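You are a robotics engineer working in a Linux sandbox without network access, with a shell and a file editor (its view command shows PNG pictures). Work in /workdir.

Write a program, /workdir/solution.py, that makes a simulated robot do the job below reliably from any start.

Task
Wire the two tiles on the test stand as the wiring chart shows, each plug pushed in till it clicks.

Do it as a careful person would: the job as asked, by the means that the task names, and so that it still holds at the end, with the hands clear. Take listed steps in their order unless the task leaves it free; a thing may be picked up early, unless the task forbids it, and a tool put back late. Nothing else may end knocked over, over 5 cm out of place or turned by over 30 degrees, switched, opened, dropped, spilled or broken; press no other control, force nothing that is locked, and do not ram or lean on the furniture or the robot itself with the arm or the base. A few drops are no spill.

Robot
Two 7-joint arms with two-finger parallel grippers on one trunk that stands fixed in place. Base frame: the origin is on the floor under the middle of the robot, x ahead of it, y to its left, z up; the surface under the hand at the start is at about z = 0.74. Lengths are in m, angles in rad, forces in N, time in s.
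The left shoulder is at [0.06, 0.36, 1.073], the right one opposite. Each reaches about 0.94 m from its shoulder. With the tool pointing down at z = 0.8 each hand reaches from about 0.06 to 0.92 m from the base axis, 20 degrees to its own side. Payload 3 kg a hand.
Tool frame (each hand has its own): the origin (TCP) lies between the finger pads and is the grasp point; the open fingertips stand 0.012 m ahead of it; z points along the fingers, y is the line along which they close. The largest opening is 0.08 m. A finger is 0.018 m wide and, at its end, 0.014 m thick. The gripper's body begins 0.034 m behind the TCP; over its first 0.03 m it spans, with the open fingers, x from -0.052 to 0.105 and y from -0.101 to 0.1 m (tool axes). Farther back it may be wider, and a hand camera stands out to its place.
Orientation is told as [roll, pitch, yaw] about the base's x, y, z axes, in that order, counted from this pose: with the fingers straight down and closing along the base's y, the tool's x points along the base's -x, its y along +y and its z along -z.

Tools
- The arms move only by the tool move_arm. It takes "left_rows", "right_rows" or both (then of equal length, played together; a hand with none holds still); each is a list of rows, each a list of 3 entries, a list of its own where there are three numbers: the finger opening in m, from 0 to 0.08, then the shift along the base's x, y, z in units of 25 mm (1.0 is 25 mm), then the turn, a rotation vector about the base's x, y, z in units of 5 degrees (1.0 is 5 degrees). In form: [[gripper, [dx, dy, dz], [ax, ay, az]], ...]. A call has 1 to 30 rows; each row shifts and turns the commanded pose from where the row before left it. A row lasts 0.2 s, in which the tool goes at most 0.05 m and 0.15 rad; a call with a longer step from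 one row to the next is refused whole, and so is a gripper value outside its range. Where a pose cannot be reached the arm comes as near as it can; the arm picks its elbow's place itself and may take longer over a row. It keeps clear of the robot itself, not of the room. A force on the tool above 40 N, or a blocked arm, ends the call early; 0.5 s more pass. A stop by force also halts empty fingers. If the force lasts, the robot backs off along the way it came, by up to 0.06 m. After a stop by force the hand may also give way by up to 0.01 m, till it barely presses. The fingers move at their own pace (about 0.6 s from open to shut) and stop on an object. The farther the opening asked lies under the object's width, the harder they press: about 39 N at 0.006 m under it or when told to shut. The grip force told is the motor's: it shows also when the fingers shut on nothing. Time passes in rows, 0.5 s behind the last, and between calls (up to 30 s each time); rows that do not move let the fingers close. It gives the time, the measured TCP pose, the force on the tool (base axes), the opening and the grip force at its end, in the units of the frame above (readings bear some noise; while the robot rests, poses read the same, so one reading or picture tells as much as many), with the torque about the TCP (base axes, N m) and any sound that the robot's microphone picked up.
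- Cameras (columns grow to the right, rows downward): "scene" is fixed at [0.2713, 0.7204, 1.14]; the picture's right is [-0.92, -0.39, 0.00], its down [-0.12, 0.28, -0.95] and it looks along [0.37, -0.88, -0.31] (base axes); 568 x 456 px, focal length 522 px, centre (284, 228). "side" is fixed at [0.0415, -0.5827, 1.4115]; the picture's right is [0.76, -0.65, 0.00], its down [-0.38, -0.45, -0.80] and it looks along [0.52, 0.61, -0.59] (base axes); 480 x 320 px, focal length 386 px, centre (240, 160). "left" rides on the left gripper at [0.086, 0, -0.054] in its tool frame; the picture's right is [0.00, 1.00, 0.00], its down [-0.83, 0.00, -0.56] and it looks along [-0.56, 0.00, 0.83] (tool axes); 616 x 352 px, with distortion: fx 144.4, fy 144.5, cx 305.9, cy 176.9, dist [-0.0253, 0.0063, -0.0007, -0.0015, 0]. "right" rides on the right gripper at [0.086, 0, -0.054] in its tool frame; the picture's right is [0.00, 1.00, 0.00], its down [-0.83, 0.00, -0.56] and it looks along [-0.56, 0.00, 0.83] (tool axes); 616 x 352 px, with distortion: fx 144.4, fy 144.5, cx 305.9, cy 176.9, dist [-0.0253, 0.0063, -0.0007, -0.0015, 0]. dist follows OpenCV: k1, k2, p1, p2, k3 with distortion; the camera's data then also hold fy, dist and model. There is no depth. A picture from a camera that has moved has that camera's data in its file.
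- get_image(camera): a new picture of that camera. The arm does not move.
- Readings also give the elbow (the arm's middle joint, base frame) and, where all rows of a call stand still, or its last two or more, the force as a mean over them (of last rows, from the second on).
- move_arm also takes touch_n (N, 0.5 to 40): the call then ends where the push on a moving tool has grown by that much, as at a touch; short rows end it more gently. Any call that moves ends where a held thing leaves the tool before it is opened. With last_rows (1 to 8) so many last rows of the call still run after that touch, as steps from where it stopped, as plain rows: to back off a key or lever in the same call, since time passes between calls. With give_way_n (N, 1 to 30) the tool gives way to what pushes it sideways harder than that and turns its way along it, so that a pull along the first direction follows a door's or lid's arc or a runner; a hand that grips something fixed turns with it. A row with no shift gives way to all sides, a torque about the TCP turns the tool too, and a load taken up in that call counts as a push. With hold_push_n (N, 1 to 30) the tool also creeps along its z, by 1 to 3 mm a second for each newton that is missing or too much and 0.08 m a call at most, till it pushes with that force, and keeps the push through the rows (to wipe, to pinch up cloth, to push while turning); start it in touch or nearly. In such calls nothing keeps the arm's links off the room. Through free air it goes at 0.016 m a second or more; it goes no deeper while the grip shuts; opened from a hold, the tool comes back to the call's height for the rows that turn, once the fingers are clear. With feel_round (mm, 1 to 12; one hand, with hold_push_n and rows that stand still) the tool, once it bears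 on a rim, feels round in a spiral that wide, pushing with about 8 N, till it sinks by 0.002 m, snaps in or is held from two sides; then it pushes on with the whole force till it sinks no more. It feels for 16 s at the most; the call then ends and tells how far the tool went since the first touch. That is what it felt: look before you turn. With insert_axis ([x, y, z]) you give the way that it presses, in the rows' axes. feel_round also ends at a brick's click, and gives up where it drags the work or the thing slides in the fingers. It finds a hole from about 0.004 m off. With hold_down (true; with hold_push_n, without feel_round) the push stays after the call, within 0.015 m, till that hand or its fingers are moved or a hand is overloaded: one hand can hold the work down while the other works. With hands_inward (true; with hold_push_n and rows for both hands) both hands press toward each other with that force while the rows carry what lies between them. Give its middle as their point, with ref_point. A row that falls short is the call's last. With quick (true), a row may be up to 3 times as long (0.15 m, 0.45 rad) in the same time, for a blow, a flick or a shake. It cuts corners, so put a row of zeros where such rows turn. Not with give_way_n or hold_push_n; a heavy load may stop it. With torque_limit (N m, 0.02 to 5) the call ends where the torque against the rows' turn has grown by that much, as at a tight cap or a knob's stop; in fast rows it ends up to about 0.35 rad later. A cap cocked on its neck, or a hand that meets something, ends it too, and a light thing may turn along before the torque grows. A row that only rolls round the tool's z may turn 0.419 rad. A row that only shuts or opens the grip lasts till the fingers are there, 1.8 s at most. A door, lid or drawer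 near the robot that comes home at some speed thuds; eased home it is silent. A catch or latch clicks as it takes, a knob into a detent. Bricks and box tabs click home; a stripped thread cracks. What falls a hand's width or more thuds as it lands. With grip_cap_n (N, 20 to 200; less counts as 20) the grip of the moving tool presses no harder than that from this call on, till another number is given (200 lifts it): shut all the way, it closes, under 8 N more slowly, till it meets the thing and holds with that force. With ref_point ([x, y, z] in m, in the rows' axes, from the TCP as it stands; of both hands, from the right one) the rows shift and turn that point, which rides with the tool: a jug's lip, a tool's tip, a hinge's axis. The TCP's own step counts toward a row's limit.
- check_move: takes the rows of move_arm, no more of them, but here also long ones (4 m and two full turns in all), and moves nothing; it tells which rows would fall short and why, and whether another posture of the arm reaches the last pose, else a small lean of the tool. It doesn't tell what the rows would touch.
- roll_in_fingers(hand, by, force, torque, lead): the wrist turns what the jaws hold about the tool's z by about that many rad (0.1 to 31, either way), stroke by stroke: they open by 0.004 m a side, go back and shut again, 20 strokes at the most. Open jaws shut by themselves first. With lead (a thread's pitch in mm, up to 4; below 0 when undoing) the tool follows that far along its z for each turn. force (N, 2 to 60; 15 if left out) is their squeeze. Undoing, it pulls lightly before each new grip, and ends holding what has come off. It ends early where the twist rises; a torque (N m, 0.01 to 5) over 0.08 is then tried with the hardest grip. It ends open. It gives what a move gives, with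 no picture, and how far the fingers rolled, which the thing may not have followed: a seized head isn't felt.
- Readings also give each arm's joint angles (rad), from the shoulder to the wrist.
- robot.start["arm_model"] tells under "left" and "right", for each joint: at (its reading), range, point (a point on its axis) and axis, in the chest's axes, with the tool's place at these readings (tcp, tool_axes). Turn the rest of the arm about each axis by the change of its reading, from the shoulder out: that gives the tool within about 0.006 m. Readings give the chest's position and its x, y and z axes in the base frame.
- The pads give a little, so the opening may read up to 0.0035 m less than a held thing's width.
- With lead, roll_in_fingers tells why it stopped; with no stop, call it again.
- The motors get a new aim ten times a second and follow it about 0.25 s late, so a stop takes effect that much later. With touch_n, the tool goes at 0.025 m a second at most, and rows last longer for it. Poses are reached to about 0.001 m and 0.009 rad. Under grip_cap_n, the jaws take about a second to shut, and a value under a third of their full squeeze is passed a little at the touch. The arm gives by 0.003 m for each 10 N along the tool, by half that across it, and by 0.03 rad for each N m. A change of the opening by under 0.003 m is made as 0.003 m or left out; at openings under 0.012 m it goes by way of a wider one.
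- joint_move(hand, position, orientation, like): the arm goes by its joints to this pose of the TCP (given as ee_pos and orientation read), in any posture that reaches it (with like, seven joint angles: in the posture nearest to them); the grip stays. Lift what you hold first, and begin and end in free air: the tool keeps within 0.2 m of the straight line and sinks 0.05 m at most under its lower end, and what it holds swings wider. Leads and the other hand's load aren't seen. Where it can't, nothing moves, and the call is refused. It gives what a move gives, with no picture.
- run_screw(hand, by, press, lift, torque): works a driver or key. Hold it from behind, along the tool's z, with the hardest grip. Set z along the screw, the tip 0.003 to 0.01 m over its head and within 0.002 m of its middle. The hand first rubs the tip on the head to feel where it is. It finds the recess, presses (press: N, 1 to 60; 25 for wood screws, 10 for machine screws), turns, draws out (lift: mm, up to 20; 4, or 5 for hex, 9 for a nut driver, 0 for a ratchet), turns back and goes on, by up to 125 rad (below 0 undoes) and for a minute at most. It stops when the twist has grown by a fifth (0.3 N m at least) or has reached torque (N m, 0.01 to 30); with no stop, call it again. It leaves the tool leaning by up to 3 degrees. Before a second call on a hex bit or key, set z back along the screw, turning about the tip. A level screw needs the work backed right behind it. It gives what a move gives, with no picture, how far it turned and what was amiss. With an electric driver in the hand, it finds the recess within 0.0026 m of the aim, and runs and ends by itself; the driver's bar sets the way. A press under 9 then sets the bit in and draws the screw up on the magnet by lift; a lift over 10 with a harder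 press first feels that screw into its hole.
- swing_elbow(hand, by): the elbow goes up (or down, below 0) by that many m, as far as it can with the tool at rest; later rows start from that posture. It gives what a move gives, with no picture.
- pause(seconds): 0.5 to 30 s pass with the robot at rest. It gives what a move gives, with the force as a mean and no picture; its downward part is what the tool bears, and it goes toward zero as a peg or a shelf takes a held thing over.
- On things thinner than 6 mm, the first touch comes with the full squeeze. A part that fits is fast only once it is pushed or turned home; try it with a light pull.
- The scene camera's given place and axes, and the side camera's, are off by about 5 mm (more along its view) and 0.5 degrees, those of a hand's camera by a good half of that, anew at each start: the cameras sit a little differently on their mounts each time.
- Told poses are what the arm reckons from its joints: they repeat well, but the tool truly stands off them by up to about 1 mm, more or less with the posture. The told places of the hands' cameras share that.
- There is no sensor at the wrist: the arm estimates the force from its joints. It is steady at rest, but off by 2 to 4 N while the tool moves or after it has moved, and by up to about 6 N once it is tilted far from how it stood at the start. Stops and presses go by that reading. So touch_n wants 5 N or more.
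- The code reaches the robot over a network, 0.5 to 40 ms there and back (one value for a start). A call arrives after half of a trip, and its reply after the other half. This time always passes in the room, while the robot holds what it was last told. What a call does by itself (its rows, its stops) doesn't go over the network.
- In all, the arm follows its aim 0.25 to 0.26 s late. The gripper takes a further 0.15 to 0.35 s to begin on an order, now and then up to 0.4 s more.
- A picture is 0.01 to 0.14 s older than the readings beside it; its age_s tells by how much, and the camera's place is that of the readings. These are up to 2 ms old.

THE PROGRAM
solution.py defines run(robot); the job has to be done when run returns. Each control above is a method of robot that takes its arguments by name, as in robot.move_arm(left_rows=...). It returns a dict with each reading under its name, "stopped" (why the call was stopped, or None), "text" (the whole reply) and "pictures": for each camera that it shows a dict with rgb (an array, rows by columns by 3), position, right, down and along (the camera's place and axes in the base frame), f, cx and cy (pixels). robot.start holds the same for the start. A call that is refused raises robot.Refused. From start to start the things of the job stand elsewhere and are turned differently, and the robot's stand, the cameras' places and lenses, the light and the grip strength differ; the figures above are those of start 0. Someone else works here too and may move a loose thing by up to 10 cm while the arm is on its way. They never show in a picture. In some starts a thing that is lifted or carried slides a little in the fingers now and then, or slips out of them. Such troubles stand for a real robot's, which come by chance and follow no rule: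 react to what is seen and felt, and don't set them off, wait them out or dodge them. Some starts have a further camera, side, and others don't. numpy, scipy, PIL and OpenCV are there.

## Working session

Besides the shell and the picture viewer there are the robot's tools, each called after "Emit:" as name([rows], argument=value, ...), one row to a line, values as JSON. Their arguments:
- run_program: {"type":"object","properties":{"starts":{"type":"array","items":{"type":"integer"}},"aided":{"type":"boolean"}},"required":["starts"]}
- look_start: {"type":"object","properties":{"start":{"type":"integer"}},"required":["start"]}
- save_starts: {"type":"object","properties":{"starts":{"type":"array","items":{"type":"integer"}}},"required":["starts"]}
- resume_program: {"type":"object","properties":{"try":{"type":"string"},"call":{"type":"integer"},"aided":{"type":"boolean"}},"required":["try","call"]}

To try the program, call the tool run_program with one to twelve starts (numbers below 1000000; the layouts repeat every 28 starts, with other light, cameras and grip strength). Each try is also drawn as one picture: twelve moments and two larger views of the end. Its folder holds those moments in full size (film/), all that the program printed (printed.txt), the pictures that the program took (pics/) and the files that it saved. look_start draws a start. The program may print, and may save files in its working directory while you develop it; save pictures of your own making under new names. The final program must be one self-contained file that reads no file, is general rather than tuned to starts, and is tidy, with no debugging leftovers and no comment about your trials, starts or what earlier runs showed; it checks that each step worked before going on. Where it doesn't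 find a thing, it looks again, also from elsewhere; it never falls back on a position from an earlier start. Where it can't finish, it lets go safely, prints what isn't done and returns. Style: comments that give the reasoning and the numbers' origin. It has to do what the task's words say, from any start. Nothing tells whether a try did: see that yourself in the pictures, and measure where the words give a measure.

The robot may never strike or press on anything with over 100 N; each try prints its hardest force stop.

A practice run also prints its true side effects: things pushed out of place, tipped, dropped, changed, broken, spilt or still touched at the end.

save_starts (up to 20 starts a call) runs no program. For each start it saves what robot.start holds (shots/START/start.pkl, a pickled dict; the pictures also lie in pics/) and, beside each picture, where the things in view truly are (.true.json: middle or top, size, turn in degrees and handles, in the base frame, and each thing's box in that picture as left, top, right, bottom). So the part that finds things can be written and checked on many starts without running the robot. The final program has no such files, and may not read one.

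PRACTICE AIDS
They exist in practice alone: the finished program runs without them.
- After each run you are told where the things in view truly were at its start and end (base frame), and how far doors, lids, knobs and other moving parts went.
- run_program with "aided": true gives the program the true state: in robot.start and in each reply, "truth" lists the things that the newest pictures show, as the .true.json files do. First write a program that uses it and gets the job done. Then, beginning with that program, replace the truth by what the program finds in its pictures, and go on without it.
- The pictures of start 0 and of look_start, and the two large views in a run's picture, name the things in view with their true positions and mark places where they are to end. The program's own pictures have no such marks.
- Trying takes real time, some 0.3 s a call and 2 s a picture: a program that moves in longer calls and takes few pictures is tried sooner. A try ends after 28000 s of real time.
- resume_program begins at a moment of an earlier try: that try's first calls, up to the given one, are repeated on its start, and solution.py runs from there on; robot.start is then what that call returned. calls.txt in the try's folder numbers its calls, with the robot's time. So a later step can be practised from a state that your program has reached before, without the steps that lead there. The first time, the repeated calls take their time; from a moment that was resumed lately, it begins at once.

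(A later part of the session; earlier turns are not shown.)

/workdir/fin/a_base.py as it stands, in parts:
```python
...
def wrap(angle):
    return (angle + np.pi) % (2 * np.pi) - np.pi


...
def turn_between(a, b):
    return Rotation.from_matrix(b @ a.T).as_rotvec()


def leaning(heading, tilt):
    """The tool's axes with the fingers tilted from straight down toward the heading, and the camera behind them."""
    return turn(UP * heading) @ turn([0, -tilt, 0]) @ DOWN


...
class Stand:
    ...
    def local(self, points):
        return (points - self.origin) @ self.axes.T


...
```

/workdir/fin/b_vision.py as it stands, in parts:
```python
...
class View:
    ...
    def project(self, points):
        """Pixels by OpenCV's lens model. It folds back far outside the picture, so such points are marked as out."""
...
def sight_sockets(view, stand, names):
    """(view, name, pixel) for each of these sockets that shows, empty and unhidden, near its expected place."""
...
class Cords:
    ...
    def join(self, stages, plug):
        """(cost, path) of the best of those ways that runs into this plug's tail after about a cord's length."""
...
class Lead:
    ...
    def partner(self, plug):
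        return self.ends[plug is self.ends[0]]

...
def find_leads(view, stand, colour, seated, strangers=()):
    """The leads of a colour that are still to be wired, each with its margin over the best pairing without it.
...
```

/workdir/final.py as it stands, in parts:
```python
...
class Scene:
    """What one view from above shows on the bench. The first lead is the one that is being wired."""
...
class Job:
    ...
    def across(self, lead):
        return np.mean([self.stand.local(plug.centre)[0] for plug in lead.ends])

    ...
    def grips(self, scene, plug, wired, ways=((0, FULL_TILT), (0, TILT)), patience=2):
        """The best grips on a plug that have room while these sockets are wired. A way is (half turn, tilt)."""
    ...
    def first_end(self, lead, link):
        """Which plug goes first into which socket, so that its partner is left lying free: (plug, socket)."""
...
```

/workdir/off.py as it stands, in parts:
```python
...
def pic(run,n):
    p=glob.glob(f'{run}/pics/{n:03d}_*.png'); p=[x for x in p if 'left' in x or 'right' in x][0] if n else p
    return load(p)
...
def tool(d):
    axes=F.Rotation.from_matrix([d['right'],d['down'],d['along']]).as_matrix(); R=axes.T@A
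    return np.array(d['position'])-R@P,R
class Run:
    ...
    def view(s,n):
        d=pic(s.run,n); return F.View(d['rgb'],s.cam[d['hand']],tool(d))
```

```bash
cd /workdir; cat v/a3.txt v/b3.txt | grep views | awk '{s+=$2; n++} END{print n, s}'; cat v/a3.txt v/b3.txt | grep -v " 0 changed" | tr -d "()'" | cut -c1-150 | awk '/start172|start179|start67|start56|start83|start181/{print; skip=1; next} /^runs/{skip=0} !skip'
```

```text
47 785
runs/026_start56 13 views 1 changed
runs/026_start67 16 views 2 changed
runs/026_start74 36 views 7 changed
  276 red u=-0.18 d=0.13
     old [0.009, 0.168, 0, None, False, 32, 1, 0.022, 0.139, 0, None, False, 26, 1]
     new [0.019, 0.204, 0, None, True, 9, 17]
  325 red u=-0.18 d=0.13
     old [0.007, 0.076, 0, None, True, 14, 21, 0.007, 0.093, 21, driver 5V A, True, 19, 21]
     new [0.021, 0.164, 57, driver 5V A, False, 15, 5]
  328 red u=-0.31 d=0.13
     old [0.018, 0.162, 60, driver 5V A, False, 17, 7]
     new [0.018, 0.162, 60, driver 5V A, True, 17, 24]
  331 red u=-0.18 d=0.23
     old [-0.001, 0.047, 0, None, True, 22, 38, 0.022, 0.163, 57, driver 5V A, True, 19, 41]
     new [0.022, 0.163, 57, driver 5V A, True, 19, 38]
  351 red u=-0.18 d=0.14
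     old [0.009, 0.072, 0, None, False, 17, 4, 0.02, 0.14, 4, driver 5V A, False, 10, 4]
     new [0.02, 0.14, 4, driver 5V A, False, 10, 5]
  354 red u=-0.31 d=0.13
     old [0.019, 0.143, 11, driver 5V A, False, 11, 5, 0.025, 0.076, 0, None, False, 31, 5]
     new [0.019, 0.143, 11, driver 5V A, False, 11, 2]
  357 red u=-0.18 d=0.23
     old [0.006, 0.078, 0, None, False, 22, 3, 0.02, 0.143, 10, driver 5V A, False, 19, 3]
     new [0.02, 0.143, 10, driver 5V A, False, 19, 4]
runs/026_start83 24 views 1 changed
runs/035_start181 13 views 1 changed
runs/035_start186 20 views 1 changed
  305 red u=-0.18 d=0.13
     old [0.016, 0.097, 31, driver 5V A, False, 16, 5, 0.041, 0.066, 0, None, False, 22, 5]
     new [0.087, 0.147, -65, driver 5V A, False, 9, 8]
runs/036_start195 25 views 1 changed
  56 red u=-0.07 d=0.14
     old [-0.096, 0.204, 0, None, False, 27, 2, -0.096, 0.205, 0, None, False, 27, 2]
     new [-0.097, 0.198, 0, None, True, 14, 13]
runs/034_start170 17 views 1 changed
  124 yellow u=-0.07 d=0.13
     old [-0.115, 0.056, 11, driver DATA, True, 16, 44, 0.003, 0.144, 0, None, True, 16, 8]
     new [-0.115, 0.056, 11, driver DATA, True, 16, 40, 0.003, 0.144, 0, None, False, 18, 5]
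runs/034_start171 41 views 1 changed
  410 red u=-0.18 d=0.14
     old [-0.137, 0.074, 0, None, True, 20, 40, 0.074, 0.085, 0, None, True, 9, 38]
     new [0.074, 0.085, 0, None, True, 9, 38]
runs/034_start172 31 views 14 changed
runs/034_start174 14 views 1 changed
  123 yellow u=-0.07 d=0.14
     old [0.131, 0.063, -30, driver DATA, False, 10, 3, 0.143, 0.06, 0, None, False, 12, 3]
     new [0.131, 0.063, -30, driver DATA, True, 10, 9, 0.143, 0.06, 0, None, True, 12, 9]
runs/034_start179 16 views 2 changed
```

```bash
cd /workdir; cat > e11.py <<'EOF'
import sys,numpy as np,cv2,final as F,prev
from off import *
T=[]
for spec in sys.argv[1:]:
    run,n,c=spec.split(':'); n=int(n); R=Run(run); later=set()
    for m in R.ns:
        if m>=n: later|={x[1] for x in F.sight_sockets(R.view(m),R.stand[pic(run,m)['hand']],F.SOCKETS)}
    seated=set(F.SOCKETS)-later-{'tile B OUT'}; print(spec,seated)
    v=R.view(n); st=R.stand[pic(run,n)['hand']]
    for M in (prev,F):
        im=cv2.resize(pic(run,n)['rgb'][...,::-1].copy(),None,fx=1.6,fy=1.6,interpolation=cv2.INTER_CUBIC)
        for l,k in zip(M.find_leads(v,st,c,seated),((255,0,0),(255,255,0))):
            cv2.polylines(im,[(v.project(l.path)*1.6+.5).astype(np.int32)],False,k,1)
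            for p in l.ends: cv2.circle(im,tuple((v.project(p.centre)*1.6).astype(int).tolist()),5,k,1)
        T.append(im[::-1,::-1][170:470,300:880])
cv2.imwrite('v/m.png',np.vstack([np.hstack(T[i:i+2]) for i in range(0,len(T),2)]))
EOF
OMP_NUM_THREADS=1 python e11.py runs/026_start74:276:red runs/036_start195:56:red runs/034_start171:410:red runs/034_start174:123:yellow
```

```text
runs/026_start74:276:red {'tile A OUT', 'tile A IN', 'driver DATA', 'tile B IN'}
runs/036_start195:56:red set()
runs/034_start171:410:red {'tile A OUT', 'tile A IN', 'driver DATA', 'tile B IN'}
runs/034_start174:123:yellow {'driver DATA'}
```

View /workdir/v/m.png

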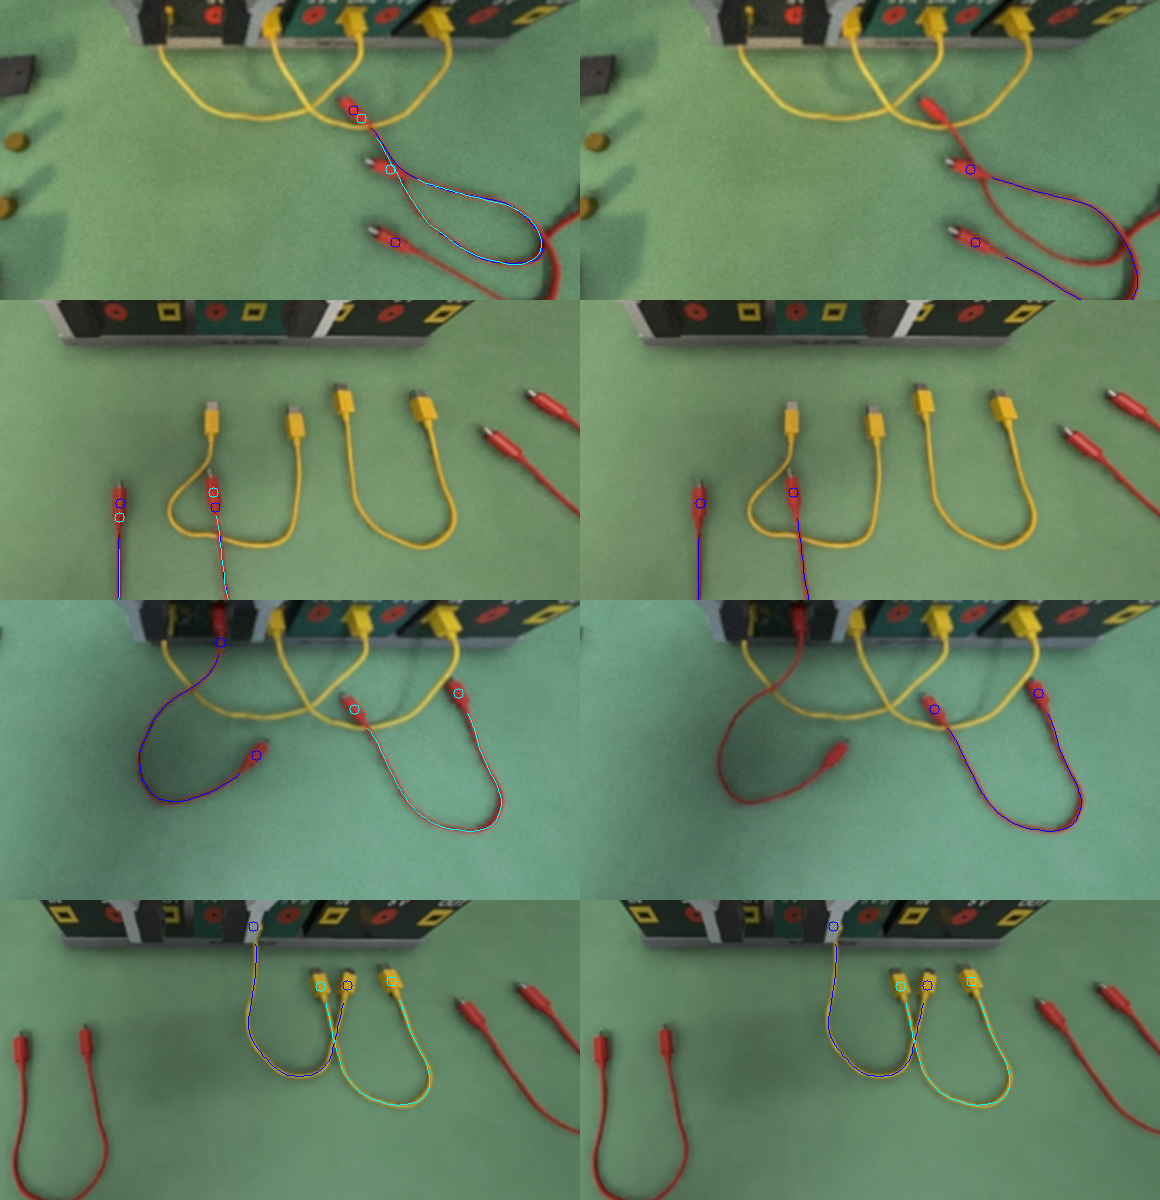

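```bash
cd /workdir; cat > e12.py <<'EOF'
import sys,numpy as np,cv2,final as F
from off import *
run='runs/034_start171'; R=Run(run)
for m in R.ns:
    if m<330: continue
    v=R.view(m); st=R.stand[pic(run,m)['hand']]
    print(m,pic(run,m)['hand'],st.local(v.tool[0]).round(2),[x[1] for x in F.sight_sockets(v,st,[s for s in F.SOCKETS if '5V' in s])])
EOF
OMP_NUM_THREADS=1 python e12.py
```

```text
348 left [-0.18  0.13  0.13] ['tile A 5V', 'driver 5V A', 'driver 5V B', 'tile B 5V']
352 left [-0.21  0.15  0.08] ['tile A 5V', 'driver 5V A', 'driver 5V B']
355 left [-0.21  0.15  0.  ] ['tile A 5V', 'driver 5V A']
361 left [-0.13  0.05  0.06] ['driver 5V A']
382 left [-0.18  0.05  0.06] ['tile A 5V', 'driver 5V A']
410 left [-0.18  0.14  0.13] ['driver 5V A', 'driver 5V B', 'tile B 5V']
414 left [-0.12  0.16  0.08] ['driver 5V A']
417 left [-0.12  0.15  0.  ] ['tile A 5V']
423 left [-0.07  0.05  0.06] ['driver 5V A', 'driver 5V B', 'tile B 5V']
450 right [0.18 0.13 0.13] ['driver 5V B']
454 right [0.03 0.17 0.02] ['tile B 5V']
463 right [0.18 0.13 0.13] ['driver 5V B', 'tile B 5V']
467 right [0.14 0.08 0.08] ['driver 5V B', 'tile B 5V']
470 right [0.14 0.08 0.  ] []
475 right [0.13 0.05 0.06] ['driver 5V B']
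503 right [0.18 0.13 0.13] ['driver 5V B']
508 right [0.09 0.14 0.08] ['driver 5V B']
511 right [0.09 0.14 0.  ] []
516 right [0.07 0.05 0.06] ['driver 5V B']
542 left [-0.1   0.14  0.13] []
546 right [0.1  0.13 0.13] []
```

```bash
cd /workdir; diff prev.py final.py | grep '^>' | cut -c3-; cp final.py solution.py; cp final.py old/final037.py; python -m pyflakes final.py 2>&1 | head -3
```

```text
from scipy.spatial.distance import cdist
    # The fit may have drawn a candidate from beside a seated plug onto it.
    plugs = [plug for plug in plugs if plug.likeness > 0.55 and not hidden_from(view.eye, stand, plug.centre, seated)]
    return [plug for plug in plugs if not any(outdone(plug, other) for other in plugs)]
KINKED = 25             # added to a way with kinks: what a cord without them costs at the most, if it is seen well
    def follow(self, plug, kinks):
        A cord is stiff, so bends cost too. That takes the search straight through crossings. With kinks it turns
        by up to 85 degrees a stride, as a twisted cord does in its loop.
        places, headings, costs, stages = np.array([place]), np.array([heading]), np.array([KINKED * kinks]), []
            headings = (headings[:, None] + bends * (2.5 if kinks else 1)).ravel()
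    def overlap(self, other):
        """For how many strides the two paths run within a cord's thickness of each other."""
        middles = (other.path[1:] + other.path[:-1]) / 2
        return (cdist(self.path, np.vstack([other.path, middles])).min(1) < 0.003).sum()


    def ways(plug, ends, kinks):
        stages = cords.follow(plug, kinks)
        for end in ends:
            cost, path = cords.join(stages, end)
            cost += 40 * sum(lack(p.likeness, 0.9) for p in (plug, end) if not p.socket)
            cost += 1.5 * CLEAR_MARGIN * unstirred * bool(end.socket)
            if cost < UNSEEN and not end.coincides(plug):
                yield Lead((plug, end), path, cost)

    leads = [lead for plug in loose for lead in ways(plug, loose + fixed, kinks=False)]
    # A cord that is fast at one end may have twisted. Kinks fit false pairings too, so they are the last resort.
    for end in fixed:
        if not any(end in lead.ends and lead.cost < UNSEEN / 2 for lead in leads):
            leads += [lead for plug in loose for lead in ways(plug, [end], kinks=True)]
    def total(choice):          # a stretch of cord is evidence for one lead only; for a second it is as bare mat
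        return sum(lead.cost - UNSEEN for lead in choice) + sum(2 * a.overlap(b) for a, b in combinations(choice, 2))
python3.13: No module named pyflakes
```

Emit:
run_program(starts=[212,200,207,214,198,199,208,223,202,218,220,222])

```text
start 212: the program ran to its end; ended at 614 s after 413 calls; force stops 0; side effects: none; picture: runs/037_start212/film.png
truly, at the start (base frame, m): power lead middle [0.651, 0.275, 0.743]; power plug middle [0.757, 0.275, 0.747], turned -117.0 degrees; power plug middle [0.714, 0.189, 0.747], turned -117.0 degrees; data lead middle [0.574, 0.004, 0.744]; data plug middle [0.656, 0.078, 0.747], turned -67.0 degrees; data plug middle [0.677, -0.013, 0.747], turned -73.0 degrees; data lead middle [0.592, -0.099, 0.743]; data plug middle [0.696, -0.082, 0.747], turned -107.0 degrees; data plug middle [0.671, -0.174, 0.747], turned -108.0 degrees; power lead middle [0.516, -0.261, 0.743]; power plug middle [0.596, -0.193, 0.747], turned -76.0 degrees; power plug middle [0.619, -0.286, 0.747], turned -76.0 degrees; tile test stand middle [0.81, -0.018, 0.801], turned -90.0 degrees; thumb nut middle [0.62, 0.418, 0.747], turned -90.0 degrees; thumb nut middle [0.69, 0.418, 0.747], turned -90.0 degrees
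truly, at the end (base frame, m): power lead middle [0.695, 0.05, 0.796]; power plug middle [0.753, 0.027, 0.802], turned -91.0 degrees; power plug middle [0.753, 0.142, 0.802], turned -88.0 degrees; data lead middle [0.679, 0.094, 0.781]; data plug middle [0.757, 0.204, 0.802], turned -89.0 degrees; data plug middle [0.755, -0.017, 0.802], turned -92.0 degrees; data lead middle [0.682, -0.014, 0.778]; data plug middle [0.754, -0.115, 0.802], turned -93.0 degrees; data plug middle [0.755, 0.08, 0.802], turned -90.0 degrees; power lead middle [0.676, -0.108, 0.787]; power plug middle [0.752, -0.177, 0.802], turned -92.0 degrees; power plug middle [0.752, -0.062, 0.802], turned -90.0 degrees; thumb nut middle [0.62, 0.418, 0.747], turned -90.0 degrees; controller card middle [0.618, 0.48, 0.747], turned -90.0 degrees; sign surround middle [0.53, 0.585, 0.752], turned -90.0 degrees; red dot matrix block middle [0.618, 0.545, 0.747], turned -80.0 degrees
All four leads clicked home.

start 200: the program ran to its end; ended at 585 s after 390 calls; force stops 1, the hardest at 40 N; side effects: none; picture: runs/037_start200/film.png
truly, at the start (base frame, m): power lead middle [0.694, 0.325, 0.743]; power plug middle [0.8, 0.329, 0.747], turned -115.0 degrees; power plug middle [0.76, 0.242, 0.747], turned -115.0 degrees; data lead middle [0.622, 0.031, 0.743]; data plug middle [0.711, 0.071, 0.747], turned -83.0 degrees; data plug middle [0.722, -0.025, 0.747], turned -83.0 degrees; data lead middle [0.551, -0.069, 0.743]; data plug middle [0.649, -0.025, 0.747], turned -92.0 degrees; data plug middle [0.645, -0.121, 0.747], turned -92.0 degrees; power lead middle [0.571, -0.229, 0.743]; power plug middle [0.674, -0.205, 0.747], turned -104.0 degrees;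 power plug middle [0.652, -0.298, 0.747], turned -104.0 degrees; thumb nut middle [0.62, 0.418, 0.747], turned -90.0 degrees; thumb nut middle [0.69, 0.418, 0.747], turned -90.0 degrees; controller card middle [0.618, 0.48, 0.747], turned -90.0 degrees; buzzer middle [0.69, 0.48, 0.753], turned -90.0 degrees
truly, at the end (base frame, m): power lead middle [0.751, 0.018, 0.802]; power plug middle [0.782, -0.004, 0.802], turned 91.0 degrees; power plug middle [0.781, 0.111, 0.802], turned -87.0 degrees; data lead middle [0.707, 0.069, 0.784]; data plug middle [0.782, 0.173, 0.802], turned -87.0 degrees; data plug middle [0.786, -0.048, 0.802], turned -90.0 degrees; data lead middle [0.702, -0.048, 0.784]; data plug middle [0.784, 0.049, 0.802], turned -88.0 degrees; data plug middle [0.787, -0.146, 0.802], turned -90.0 degrees; power lead middle [0.708, -0.139, 0.789]; power plug middle [0.787, -0.208, 0.802], turned -90.0 degrees; power plug middle [0.784, -0.092, 0.802], turned -89.0 degrees; thumb nut middle [0.62, 0.418, 0.747], turned -90.0 degrees; controller card middle [0.618, 0.48, 0.747], turned -90.0 degrees; sign surround middle [0.53, 0.585, 0.752], turned -90.0 degrees; red dot matrix block middle [0.618, 0.545, 0.747], turned -80.0 degrees
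All four leads clicked home.

start 207: the program ran to its end; ended at 835 s after 536 calls; force stops 0; side effects: none; picture: runs/037_start207/film.png
truly, at the start (base frame, m): power lead middle [0.581, 0.353, 0.743]; power plug middle [0.687, 0.35, 0.747], turned -118.0 degrees; power plug middle [0.642, 0.266, 0.747], turned -118.0 degrees; data lead middle [0.519, 0.102, 0.743]; data plug middle [0.627, 0.101, 0.747], turned -117.0 degrees; data plug middle [0.583, 0.015, 0.747], turned -117.0 degrees; data lead middle [0.578, -0.045, 0.743]; data plug middle [0.69, -0.038, 0.747], turned -118.0 degrees; data plug middle [0.645, -0.123, 0.747], turned -118.0 degrees; power lead middle [0.509, -0.178, 0.743]; power plug middle [0.614, -0.194, 0.747], turned -126.0 degrees; power plug middle [0.558, -0.272, 0.747], turned -126.0 degrees; tile test stand middle [0.786, 0.014, 0.801], turned -87.0 degrees; thumb nut middle [0.64, 0.468, 0.747], turned -90.0 degrees; thumb nut middle [0.57, 0.468, 0.747], turned -90.0 degrees
truly, at the end (base frame, m): power lead middle [0.658, 0.08, 0.794]; power plug middle [0.727, 0.055, 0.801], turned -87.0 degrees; power plug middle [0.72, 0.171, 0.802], turned -86.0 degrees; data lead middle [0.647, 0.118, 0.785]; data plug middle [0.72, 0.233, 0.802], turned -85.0 degrees; data plug middle [0.731, 0.012, 0.802], turned -90.0 degrees; data lead middle [0.647, 0.002, 0.786]; data plug middle [0.726, 0.109, 0.802], turned -86.0 degrees; data plug middle [0.736, -0.086, 0.802], turned -89.0 degrees; power lead middle [0.659, -0.078, 0.784]; power plug middle [0.737, -0.148, 0.802], turned -89.0 degrees; power plug middle [0.731, -0.032, 0.802], turned -87.0 degrees; thumb nut middle [0.57, 0.468,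 0.747], turned -90.0 degrees; controller card middle [0.568, 0.53, 0.747], turned -90.0 degrees; thumb nut middle [0.64, 0.468, 0.747], turned -90.0 degrees; buzzer middle [0.64, 0.53, 0.753], turned -90.0 degrees
tile A 5V - driver 5V A: the plug lies too near the stand
tile A 5V - driver 5V A: the plug lies too near the stand
tile A 5V - driver 5V A: the plug lies too near the stand
tile A 5V - driver 5V A: the fingers missed the cord
tile A 5V - driver 5V A: the fingers missed the cord
tile A 5V - driver 5V A: the plug slipped out of the fingers
All four leads clicked home.

start 214: the program ran to its end; ended at 647 s after 420 calls; force stops 1, the hardest at 40 N; side effects: none; picture: runs/037_start214/film.png
truly, at the start (base frame, m): power lead middle [0.483, 0.108, 0.744]; power plug middle [0.571, 0.167, 0.747], turned -81.0 degrees; power plug middle [0.583, 0.073, 0.747], turned -85.0 degrees; data lead middle [0.547, 0.098, 0.743]; data plug middle [0.652, 0.115, 0.747], turned -107.0 degrees; data plug middle [0.626, 0.023, 0.747], turned -105.0 degrees; data lead middle [0.567, -0.091, 0.743]; data plug middle [0.655, -0.028, 0.747], turned -81.0 degrees; data plug middle [0.67, -0.123, 0.747], turned -81.0 degrees; power lead middle [0.451, -0.127, 0.743]; power plug middle [0.557, -0.125, 0.747], turned -116.0 degrees; power plug middle [0.515, -0.212, 0.747], turned -116.0 degrees; tile test stand middle [0.781, 0.013, 0.801], turned -95.0 degrees; thumb nut middle [0.57, 0.418, 0.747], turned -90.0 degrees
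truly, at the end (base frame, m): power lead middle [0.657, 0.135, 0.787]; power plug middle [0.729, 0.063, 0.802], turned -97.0 degrees; power plug middle [0.739, 0.177, 0.802], turned -93.0 degrees; data lead middle [0.661, 0.135, 0.779]; data plug middle [0.746, 0.239, 0.802], turned -93.0 degrees; data plug middle [0.726, 0.019, 0.802], turned -97.0 degrees; data lead middle [0.644, 0.025, 0.78]; data plug middle [0.735, 0.115, 0.802], turned -94.0 degrees; data plug middle [0.717, -0.079, 0.802], turned -97.0 degrees; power lead middle [0.624, -0.077, 0.785]; power plug middle [0.72, -0.025, 0.802], turned -95.0 degrees; power plug middle [0.709, -0.141, 0.802], turned -95.0 degrees; thumb nut middle [0.57, 0.418, 0.747], turned -90.0 degrees; controller card middle [0.568, 0.48, 0.747], turned -90.0 degrees; sign surround middle [0.48, 0.585, 0.752], turned -90.0 degrees; red dot matrix block middle [0.568, 0.545, 0.747], turned -80.0 degrees
All four leads clicked home.

start 198: the program ran to its end; ended at 753 s after 465 calls; force stops 0; side effects: none; picture: runs/037_start198/film.png
truly, at the start (base frame, m): power lead middle [0.432, 0.231, 0.743]; power plug middle [0.49, 0.32, 0.747], turned -60.0 degrees; power plug middle [0.538, 0.237, 0.747], turned -60.0 degrees; data lead middle [0.474, 0.104, 0.743]; data plug middle [0.571, 0.15, 0.747], turned -91.0 degrees; data plug middle [0.57, 0.054, 0.747], turned -91.0 degrees; data lead middle [0.4, 0.02, 0.744]; data plug middle [0.496, 0.07, 0.747], turned -89.0 degrees; data plug middle [0.497, -0.026, 0.747], turned -89.0 degrees; power lead middle [0.592, -0.31, 0.743]; power plug middle [0.68, -0.252, 0.747], turned -83.0 degrees; power plug middle [0.691, -0.347, 0.747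], turned -83.0 degrees; tile test stand middle [0.68, 0.042, 0.801], turned -85.0 degrees; wiring chart middle [0.87, 0.039, 0.898], turned -91.0 degrees; thumb nut middle [0.54, 0.468, 0.747], turned -90.0 degrees; thumb nut middle [0.47, 0.468, 0.747], turned -90.0 degrees
truly, at the end (base frame, m): power lead middle [0.536, 0.128, 0.788]; power plug middle [0.619, 0.081, 0.802], turned -88.0 degrees; power plug middle [0.608, 0.195, 0.802], turned -82.0 degrees; data lead middle [0.538, 0.14, 0.78]; data plug middle [0.604, 0.257, 0.802], turned -82.0 degrees; data plug middle [0.625, 0.038, 0.802], turned -87.0 degrees; data lead middle [0.54, 0.03, 0.783]; data plug middle [0.616, 0.134, 0.802], turned -83.0 degrees; data plug middle [0.632, -0.06, 0.802], turned -87.0 degrees; power lead middle [0.584, -0.034, 0.798]; power plug middle [0.636, -0.122, 0.802], turned -87.0 degrees; power plug middle [0.627, -0.007, 0.802], turned -87.0 degrees; thumb nut middle [0.47, 0.468, 0.747], turned -90.0 degrees; thumb nut middle [0.54, 0.468, 0.747], turned -90.0 degrees; controller card middle [0.468, 0.53, 0.747], turned -90.0 degrees; buzzer middle [0.54, 0.53, 0.753], turned -90.0 degrees
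driver 5V B - tile B 5V: the plug sits askew in the fingers
driver 5V B - tile B 5V: the plug sits askew in the fingers
All four leads clicked home.

start 199: the program ran to its end; ended at 673 s after 446 calls; force stops 0; side effects: none; picture: runs/037_start199/film.png
truly, at the start (base frame, m): power lead middle [0.535, 0.086, 0.744]; power plug middle [0.625, 0.144, 0.747], turned -83.0 degrees; power plug middle [0.634, 0.048, 0.747], turned -83.0 degrees; data lead middle [0.608, 0.081, 0.743]; data plug middle [0.7, 0.138, 0.747], turned -85.0 degrees; data plug middle [0.709, 0.043, 0.747], turned -85.0 degrees; data lead middle [0.603, -0.106, 0.743]; data plug middle [0.699, -0.06, 0.747], turned -92.0 degrees; data plug middle [0.7, -0.157, 0.747], turned -92.0 degrees; power lead middle [0.608, -0.141, 0.744]; power plug middle [0.71, -0.111, 0.747], turned -99.0 degrees; power plug middle [0.692, -0.205, 0.747], turned -102.0 degrees; thumb nut middle [0.62, 0.418, 0.747], turned -90.0 degrees; thumb nut middle [0.69, 0.418, 0.747], turned -90.0 degrees; controller card middle [0.618, 0.48, 0.747], turned -90.0 degrees; buzzer middle [0.69, 0.48, 0.753], turned -90.0 degrees
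truly, at the end (base frame, m): power lead middle [0.664, 0.041, 0.783]; power plug middle [0.758, 0.097, 0.802], turned -91.0 degrees; power plug middle [0.754, -0.019, 0.802], turned -91.0 degrees; data lead middle [0.684, 0.05, 0.778]; data plug middle [0.761, 0.158, 0.802], turned -89.0 degrees; data plug middle [0.756, -0.063, 0.802], turned -93.0 degrees; data lead middle [0.672, -0.062, 0.782]; data plug middle [0.758, 0.034, 0.802], turned -90.0 degrees; data plug middle [0.753, -0.161, 0.802], turned -93.0 degrees; power lead middle [0.66, -0.164, 0.785]; power plug middle [0.754, -0.107, 0.802], turned -91.0 degrees; power plug middle [0.751, -0.223, 0.802], turned -91.0 degrees; thumb nut middle [0.62, 0.418, 0.747], turned -90.0 degrees; controller card middle [0.618, 0.48, 0.747], turned -90.0 degrees; sign surround middle [0.53, 0.585, 0.752], turned -90.0 degrees; red dot matrix block middle [0.618, 0.545, 0.747], turned -80.0 degrees
All four leads clicked home.

start 208: the program ran to its end; ended at 590 s after 395 calls; force stops 0; side effects: none; picture: runs/037_start208/film.png
truly, at the start (base frame, m): power lead middle [0.541, 0.116, 0.743]; power plug middle [0.609, 0.198, 0.747], turned -67.0 degrees; power plug middle [0.647, 0.11, 0.747], turned -67.0 degrees; data lead middle [0.636, 0.181, 0.743]; data plug middle [0.735, 0.223, 0.747], turned -93.0 degrees; data plug middle [0.729, 0.128, 0.747], turned -93.0 degrees; data lead middle [0.619, -0.064, 0.743]; data plug middle [0.704, 0.003, 0.747], turned -78.0 degrees; data plug middle [0.724, -0.091, 0.747], turned -78.0 degrees; power lead middle [0.706, -0.3, 0.743]; power plug middle [0.8, -0.251, 0.747], turned -89.0 degrees; power plug middle [0.802, -0.347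, 0.747], turned -89.0 degrees; thumb nut middle [0.62, 0.468, 0.747], turned -90.0 degrees; tile test stand middle [0.829, 0.049, 0.801], turned -89.0 degrees
truly, at the end (base frame, m): power lead middle [0.678, 0.15, 0.785]; power plug middle [0.77, 0.208, 0.802], turned -89.0 degrees; power plug middle [0.771, 0.093, 0.802], turned -89.0 degrees; data lead middle [0.695, 0.159, 0.782]; data plug middle [0.77, 0.27, 0.802], turned -87.0 degrees; data plug middle [0.774, 0.049, 0.802], turned -91.0 degrees; data lead middle [0.689, 0.047, 0.784]; data plug middle [0.772, 0.146, 0.802], turned -87.0 degrees; data plug middle [0.775, -0.049, 0.802], turned -91.0 degrees; power lead middle [0.696, -0.046, 0.787]; power plug middle [0.774, -0.111, 0.802], turned -91.0 degrees; power plug middle [0.772, 0.005, 0.802], turned -89.0 degrees; thumb nut middle [0.62, 0.468, 0.747], turned -90.0 degrees; controller card middle [0.618, 0.53, 0.747], turned -90.0 degrees; sign surround middle [0.53, 0.635, 0.752], turned -90.0 degrees; thumb nut middle [0.69, 0.468, 0.747], turned -90.0 degrees
All four leads clicked home.

start 223: the program ran to its end; ended at 642 s after 409 calls; force stops 0; side effects: none; picture: runs/037_start223/film.png
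truly, at the start (base frame, m): power lead middle [0.458, 0.155, 0.743]; power plug middle [0.547, 0.213, 0.747], turned -83.0 degrees; power plug middle [0.558, 0.118, 0.747], turned -83.0 degrees; data lead middle [0.548, 0.092, 0.743]; data plug middle [0.636, 0.117, 0.747], turned -93.0 degrees; data plug middle [0.631, 0.021, 0.747], turned -93.0 degrees; data lead middle [0.562, -0.082, 0.743]; data plug middle [0.662, -0.043, 0.747], turned -95.0 degrees; data plug middle [0.654, -0.139, 0.747], turned -95.0 degrees; power lead middle [0.554, -0.304, 0.743]; power plug middle [0.609, -0.213, 0.747], turned -58.0 degrees; power plug middle [0.66, -0.295, 0.747], turned -58.0 degrees; thumb nut middle [0.57, 0.468, 0.747], turned -90.0 degrees; tile test stand middle [0.792, 0.069, 0.801], turned -90.0 degrees; thumb nut middle [0.64, 0.468, 0.747], turned -90.0 degrees; controller card middle [0.568, 0.53, 0.747], turned -90.0 degrees
truly, at the end (base frame, m): power lead middle [0.687, 0.21, 0.8]; power plug middle [0.735, 0.114, 0.802], turned -92.0 degrees; power plug middle [0.734, 0.228, 0.802], turned -89.0 degrees; data lead middle [0.664, 0.183, 0.782]; data plug middle [0.737, 0.29, 0.802], turned -88.0 degrees; data plug middle [0.737, 0.07, 0.802], turned -92.0 degrees; data lead middle [0.665, 0.071, 0.778]; data plug middle [0.737, -0.029, 0.802], turned -91.0 degrees; data plug middle [0.737, 0.166, 0.802], turned -89.0 degrees; power lead middle [0.659, -0.021, 0.782]; power plug middle [0.735, -0.091, 0.802], turned -92.0 degrees; power plug middle [0.735, 0.025, 0.802], turned -90.0 degrees; thumb nut middle [0.57, 0.468, 0.747], turned -90.0 degrees; controller card middle [0.568, 0.53, 0.747], turned -90.0 degrees; thumb nut middle [0.64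, 0.468, 0.747], turned -90.0 degrees; buzzer middle [0.64, 0.53, 0.753], turned -90.0 degrees
All four leads clicked home.

start 202: the program ran to its end; ended at 582 s after 389 calls; force stops 0; side effects: none; picture: runs/037_start202/film.png
truly, at the start (base frame, m): power lead middle [0.539, 0.267, 0.743]; power plug middle [0.608, 0.348, 0.747], turned -67.0 degrees; power plug middle [0.645, 0.259, 0.747], turned -67.0 degrees; data lead middle [0.57, 0.005, 0.744]; data plug middle [0.672, 0.039, 0.747], turned -97.0 degrees; data plug middle [0.66, -0.056, 0.747], turned -98.0 degrees; data lead middle [0.569, -0.065, 0.743]; data plug middle [0.665, -0.017, 0.747], turned -90.0 degrees; data plug middle [0.665, -0.113, 0.747], turned -90.0 degrees; power lead middle [0.524, -0.259, 0.743]; power plug middle [0.61, -0.196, 0.747], turned -81.0 degrees; power plug middle [0.626, -0.291, 0.747], turned -81.0 degrees; tile test stand middle [0.777, 0.069, 0.801], turned -95.0 degrees; thumb nut middle [0.64, 0.468, 0.747], turned -90.0 degrees; thumb nut middle [0.57, 0.468, 0.747], turned -90.0 degrees
truly, at the end (base frame, m): power lead middle [0.65, 0.174, 0.784]; power plug middle [0.723, 0.118, 0.802], turned -97.0 degrees; power plug middle [0.732, 0.232, 0.801], turned -92.0 degrees; data lead middle [0.661, 0.191, 0.782]; data plug middle [0.722, 0.074, 0.802], turned -97.0 degrees; data plug middle [0.74, 0.294, 0.802], turned -93.0 degrees; data lead middle [0.649, 0.083, 0.779]; data plug middle [0.713, -0.024, 0.802], turned -97.0 degrees; data plug middle [0.73, 0.17, 0.802], turned -94.0 degrees; power lead middle [0.637, -0.011, 0.783]; power plug middle [0.707, -0.086, 0.802], turned -95.0 degrees; power plug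 middle [0.716, 0.029, 0.802], turned -95.0 degrees; thumb nut middle [0.57, 0.468, 0.747], turned -90.0 degrees; controller card middle [0.568, 0.53, 0.747], turned -90.0 degrees; thumb nut middle [0.64, 0.468, 0.747], turned -90.0 degrees; buzzer middle [0.64, 0.53, 0.753], turned -90.0 degrees
All four leads clicked home.

start 218: the program ran to its end; ended at 633 s after 418 calls; force stops 0; side effects: none; picture: runs/037_start218/film.png
truly, at the start (base frame, m): power lead middle [0.584, 0.25, 0.743]; power plug middle [0.639, 0.341, 0.747], turned -58.0 degrees; power plug middle [0.69, 0.26, 0.747], turned -58.0 degrees; data lead middle [0.571, 0.064, 0.743]; data plug middle [0.647, 0.141, 0.747], turned -71.0 degrees; data plug middle [0.678, 0.051, 0.747], turned -71.0 degrees; data lead middle [0.606, -0.083, 0.743]; data plug middle [0.699, -0.048, 0.747], turned -87.0 degrees; data plug middle [0.704, -0.144, 0.747], turned -87.0 degrees; power lead middle [0.468, -0.116, 0.743]; power plug middle [0.562, -0.065, 0.747], turned -88.0 degrees; power plug middle [0.564, -0.161, 0.747], turned -88.0 degrees; tile test stand middle [0.796, -0.025, 0.801], turned -90.0 degrees; thumb nut middle [0.64, 0.468, 0.747], turned -90.0 degrees; thumb nut middle [0.57, 0.468, 0.747], turned -90.0 degrees; buzzer middle [0.64, 0.53, 0.753], turned -90.0 degrees
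truly, at the end (base frame, m): power lead middle [0.662, 0.066, 0.787]; power plug middle [0.738, 0.019, 0.802], turned -92.0 degrees; power plug middle [0.738, 0.134, 0.802], turned -88.0 degrees; data lead middle [0.664, 0.086, 0.779]; data plug middle [0.739, 0.196, 0.802], turned -87.0 degrees; data plug middle [0.741, -0.025, 0.802], turned -92.0 degrees; data lead middle [0.659, -0.018, 0.781]; data plug middle [0.741, 0.072, 0.802], turned -89.0 degrees; data plug middle [0.742, -0.123, 0.802], turned -92.0 degrees; power lead middle [0.649, -0.129, 0.784]; power plug middle [0.74, -0.069, 0.802], turned -90.0 degrees; power plug middle [0.74, -0.185, 0.802], turned -90.0 degrees; thumb nut middle [0.57, 0.468, 0.747], turned -90.0 degrees; controller card middle [0.568, 0.53, 0.747], turned -90.0 degrees; thumb nut middle [0.64, 0.468, 0.747], turned -90.0 degrees; buzzer middle [0.64, 0.53, 0.753], turned -90.0 degrees
All four leads clicked home.

start 220: the program ran to its end; ended at 595 s after 403 calls; force stops 0; side effects: none; picture: runs/037_start220/film.png
truly, at the start (base frame, m): power lead middle [0.559, 0.133, 0.743]; power plug middle [0.65, 0.189, 0.747], turned -85.0 degrees; power plug middle [0.657, 0.093, 0.747], turned -85.0 degrees; data lead middle [0.591, -0.017, 0.743]; data plug middle [0.686, 0.034, 0.747], turned -88.0 degrees; data plug middle [0.689, -0.062, 0.747], turned -88.0 degrees; data lead middle [0.549, -0.184, 0.743]; data plug middle [0.623, -0.106, 0.747], turned -70.0 degrees; data plug middle [0.656, -0.196, 0.747], turned -70.0 degrees; power lead middle [0.479, -0.227, 0.744]; power plug middle [0.582, -0.185, 0.747], turned -88.0 degrees; power plug middle [0.566, -0.281, 0.747],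 turned -91.0 degrees; thumb nut middle [0.57, 0.368, 0.747], turned -90.0 degrees; thumb nut middle [0.64, 0.368, 0.747], turned -90.0 degrees; tile test stand middle [0.789, -0.097, 0.801], turned -91.0 degrees; controller card middle [0.568, 0.43, 0.747], turned -90.0 degrees
truly, at the end (base frame, m): power lead middle [0.658, 0.001, 0.786]; power plug middle [0.734, -0.051, 0.802], turned -93.0 degrees; power plug middle [0.735, 0.063, 0.802], turned -89.0 degrees; data lead middle [0.66, 0.017, 0.782]; data plug middle [0.74, 0.125, 0.802], turned -90.0 degrees; data plug middle [0.734, -0.095, 0.802], turned -93.0 degrees; data lead middle [0.651, -0.094, 0.782]; data plug middle [0.737, 0.002, 0.802], turned -90.0 degrees; data plug middle [0.732, -0.193, 0.802], turned -93.0 degrees; power lead middle [0.638, -0.196, 0.785]; power plug middle [0.731, -0.14, 0.802], turned -92.0 degrees; power plug middle [0.728, -0.256, 0.802], turned -91.0 degrees; controller card middle [0.568, 0.43, 0.747], turned -90.0 degrees; sign surround middle [0.48, 0.535, 0.752], turned -90.0 degrees; thumb nut middle [0.57, 0.368, 0.747], turned -90.0 degrees; red dot matrix block middle [0.568, 0.495, 0.747], turned -80.0 degrees
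All four leads clicked home.

start 222: the program ran to its end; ended at 579 s after 382 calls; force stops 0; side effects: none; picture: runs/037_start222/film.png
truly, at the start (base frame, m): power lead middle [0.508, 0.141, 0.743]; power plug middle [0.598, 0.203, 0.747], turned -81.0 degrees; power plug middle [0.605, 0.107, 0.747], turned -81.0 degrees; data lead middle [0.542, 0.13, 0.744]; data plug middle [0.645, 0.163, 0.747], turned -99.0 degrees; data plug middle [0.63, 0.067, 0.747], turned -98.0 degrees; data lead middle [0.553, -0.054, 0.743]; data plug middle [0.636, 0.015, 0.747], turned -77.0 degrees; data plug middle [0.658, -0.078, 0.747], turned -77.0 degrees; power lead middle [0.514, -0.167, 0.743]; power plug middle [0.569, -0.077, 0.747], turned -57.0 degrees; power plug middle [0.62, -0.157, 0.747], turned -58.0 degrees; tile test stand middle [0.796, 0.067, 0.801], turned -95.0 degrees; wiring chart middle [0.979, 0.02, 0.898], turned -90.0 degrees
truly, at the end (base frame, m): power lead middle [0.657, 0.181, 0.787]; power plug middle [0.754, 0.232, 0.802], turned -96.0 degrees; power plug middle [0.744, 0.116, 0.802], turned -95.0 degrees; data lead middle [0.672, 0.189, 0.785]; data plug middle [0.761, 0.293, 0.802], turned -93.0 degrees; data plug middle [0.741, 0.073, 0.802], turned -98.0 degrees; data lead middle [0.673, 0.078, 0.778]; data plug middle [0.732, -0.025, 0.802], turned -98.0 degrees; data plug middle [0.75, 0.169, 0.802], turned -94.0 degrees; power lead middle [0.639, -0.026, 0.785]; power plug middle [0.736, 0.028, 0.802], turned -95.0 degrees; power plug middle [0.725, -0.087, 0.802], turned -95.0 degrees; thumb nut middle [0.57, 0.468, 0.747], turned -90.0 degrees; controller card middle [0.568, 0.53,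 0.747], turned -90.0 degrees; thumb nut middle [0.64, 0.468, 0.747], turned -90.0 degrees; buzzer middle [0.64, 0.53, 0.753], turned -90.0 degrees
All four leads clicked home.
```

```bash
cd /workdir; cat > e13.py <<'EOF'
import sys,numpy as np,final as F
from off import *
run=sys.argv[1]; R=Run(run)
print('; '.join(f"{m}{pic(run,m)['hand'][0]} {R.stand['left'].local(tool(pic(run,m))[0]).round(2)}" for m in R.ns if int(sys.argv[2])<=m<=int(sys.argv[3])))
EOF
OMP_NUM_THREADS=1 python e13.py runs/037_start207 235 480
```

```text
239l [-0.07  0.05  0.06]; 269l [-0.18  0.14  0.13]; 273l [-0.26  0.09  0.08]; 276l [-0.26  0.09  0.01]; 282l [-0.18  0.05  0.06]; 310l [-0.18  0.14  0.13]; 314l [-0.33  0.03  0.08]; 317l [-0.33  0.03  0.01]; 323l [-0.18  0.13  0.13]; 327l [-0.34  0.03  0.08]; 330l [-0.33  0.03  0.01]; 336l [-0.18  0.14  0.13]; 340l [-0.33  0.03  0.08]; 343l [-0.33  0.03  0.01]; 348l [-0.18  0.14  0.13]; 353l [-0.28  0.12  0.02]; 362l [-0.18  0.13  0.13]; 372l [-0.18  0.14  0.13]; 376l [-0.2   0.15  0.02]; 383l [-0.18  0.13  0.13]; 388l [-0.2   0.17  0.02]; 395l [-0.18  0.13  0.13]; 399l [-0.21  0.18  0.02]; 408l [-0.18  0.13  0.13]; 412l [-0.21  0.16  0.02]; 420l [-0.18  0.14  0.13]; 424l [-0.31  0.14  0.13]; 427l [-0.18  0.22  0.13]; 430l [-0.05  0.14  0.13]; 433l [-0.32  0.23  0.13]; 437r [0.06 0.22 0.13]; 443l [-0.17  0.14  0.08]; 446l [-0.17  0.13  0.01]; 454l [-0.18  0.13  0.13]; 457l [-0.31  0.13  0.13]; 460l [-0.18  0.23  0.13]; 465l [-0.07  0.15  0.08]; 468l [-0.07  0.15  0.01]; 473l [-0.07  0.05  0.06]
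```

```bash
cd /workdir; cat > mq.py <<'EOF'
import sys,cv2,glob,numpy as np
run=sys.argv[1]; T=[]
for n in sys.argv[2:]:
    p=glob.glob(f'{run}/pics/{int(n):03d}_*.png')[0]; im=cv2.resize(cv2.imread(p)[::-1,::-1][60:290,170:460],None,fx=1.1,fy=1.1,interpolation=cv2.INTER_CUBIC)
    cv2.putText(im,n,(5,20),0,0.6,(255,255,255),2); T.append(im)
while len(T)%4: T.append(T[0]*0)
cv2.imwrite('v/m.png',np.vstack([np.hstack(T[i:i+4]) for i in range(0,len(T),4)]))
EOF
python mq.py runs/037_start207 269 310 317 348 362 372 395 408 420 443 446 454 465 468 473; sed -n '/^4[0-2][0-9] /p' runs/037_start207/calls.txt | tr '\n' ';' | cut -c1-700
```

```text
400 620.7 s move_arm;401 621.8 s move_arm;402 627.6 s move_arm;403 628.7 s move_arm;404 630.0 s move_arm;405 631.7 s joint_move;406 632.4 s move_arm;407 632.5 s get_image;408 635.4 s joint_move;409 636.1 s move_arm;410 636.1 s get_image;411 639.2 s joint_move;412 639.9 s move_arm;413 639.9 s get_image;414 644.4 s joint_move;415 645.3 s move_arm;416 646.0 s move_arm;417 646.1 s get_image;418 649.6 s move_arm;419 650.3 s move_arm;420 650.3 s get_image;421 653.1 s move_arm;422 654.2 s move_arm;423 663.3 s move_arm;424 664.3 s move_arm;425 664.3 s get_image;426 665.2 s move_arm;427 668.2 s joint_move;428 669.5 s move_arm;429 670.2 s move_arm;
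```

View /workdir/v/m.png

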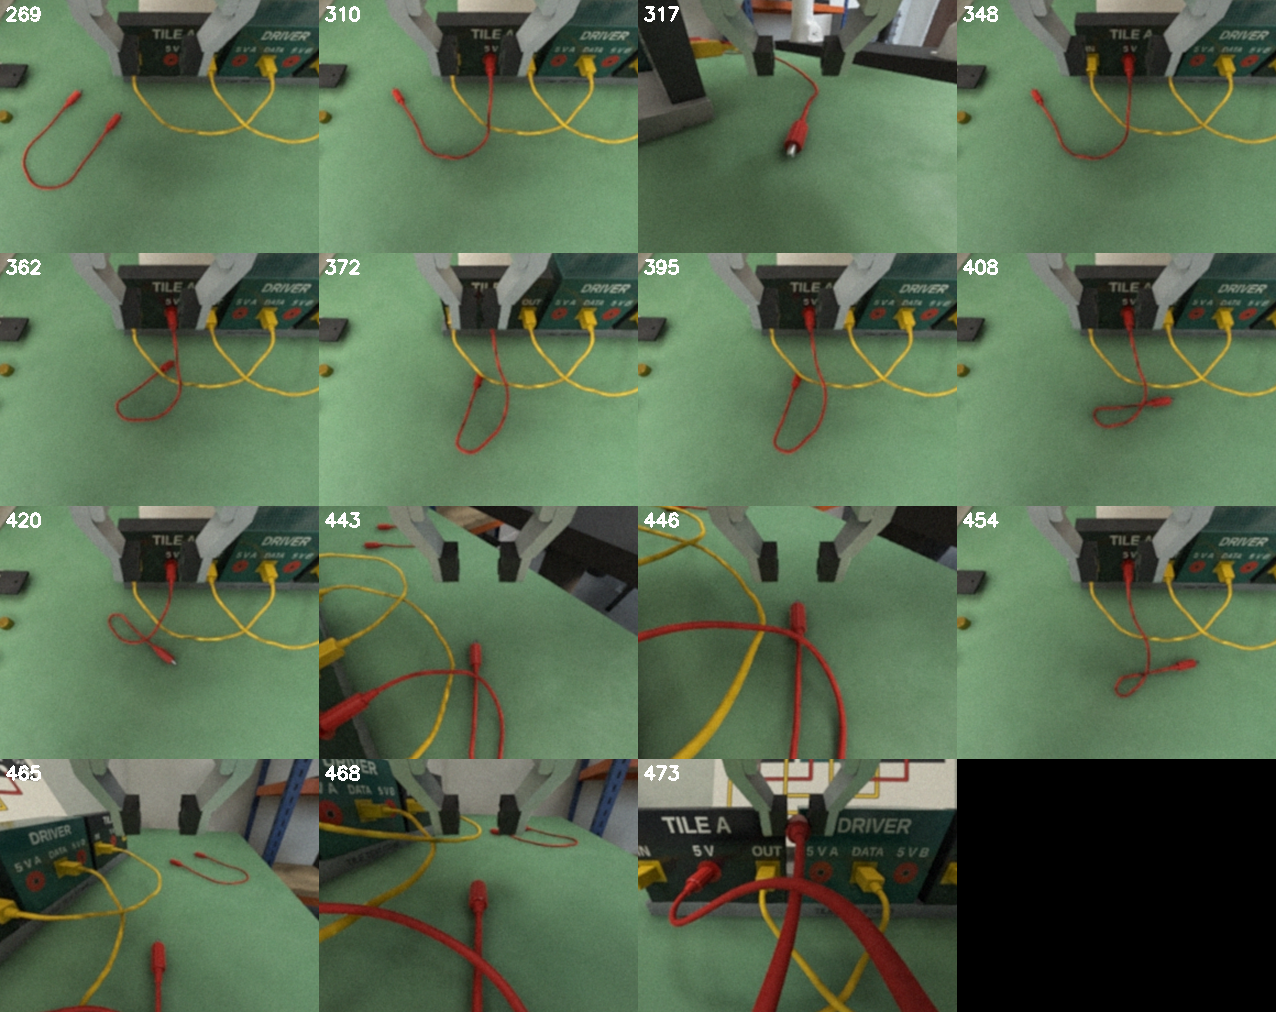

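```bash
cd /workdir; cat > e14.py <<'EOF'
import sys,glob,pickle,numpy as np,final as F
from off import *
class J(F.Job):
    def __init__(s,st): s.stand=st; s.reached_for=[]
for run in sys.argv[1:]:
    R=Run(run); V={n:R.view(n) for n in R.ns}; H={n:pic(run,n)['hand'] for n in R.ns}; later=set(); O=[]
    for n in R.ns[::-1]:
        v,st=V[n],R.stand[H[n]]; u,d,h=st.local(v.tool[0])
        if h>0.03: later|={x[1] for x in F.sight_sockets(v,st,F.SOCKETS)}
        if abs(h-0.13)>0.006 or np.linalg.norm(F.turn_between(v.tool[1],F.leaning(st.heading,F.rad(-10))))>0.05: continue
        O.insert(0,(n,set(F.SOCKETS)-later-{'tile B OUT'}))
    for (n,a),(m,b) in zip(O,O[1:]):
        if len(b-a)!=1: continue
        (s,)=b-a; c,link=[x for x in F.CHART if s in x[1]][0]
        if set(link)<=b: continue
        st=R.stand[H[m]]; j=J(st); LB=F.find_leads(V[m],st,c,b); L=[l for l in LB if l.ends[1].socket==s]
        st0=R.stand[H[n]]; LA=F.find_leads(V[n],st0,c,a)
        if not L or not LA: print(run[-9:],s,'?'); continue
        p=L[0].ends[0]; sc=F.Scene(V[m],st,LB); g=j.grips(sc,p,b)
        lead=max(LA,key=lambda l:(-1 if 'A' in link[0] and 'B' not in link[1] else 1)*j.across(l)); e,so=j.first_end(lead,link); q=lead.partner(e)
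        f=lambda p:f"{st.local(p.centre)[0]:+.2f} {st.local(p.centre)[1]:.2f} {np.degrees(F.wrap(p.heading-st.heading)):+4.0f}"
        print(run[-9:],int(run.split('start')[1])%28,f'{s:12s}',so==s,f(q),'->',f(p),'grips',len(g),'' if g else '<<<<'); sys.stdout.flush()
EOF
export OMP_NUM_THREADS=1; (python e14.py runs/034_* runs/037_start2[01]* > v/a4.txt 2>&1 &); timeout 570 python e14.py runs/035_* runs/036_* > v/b4.txt 2>&1; sleep 1; cat v/a4.txt v/b4.txt | wc -l
```

```text
132
```

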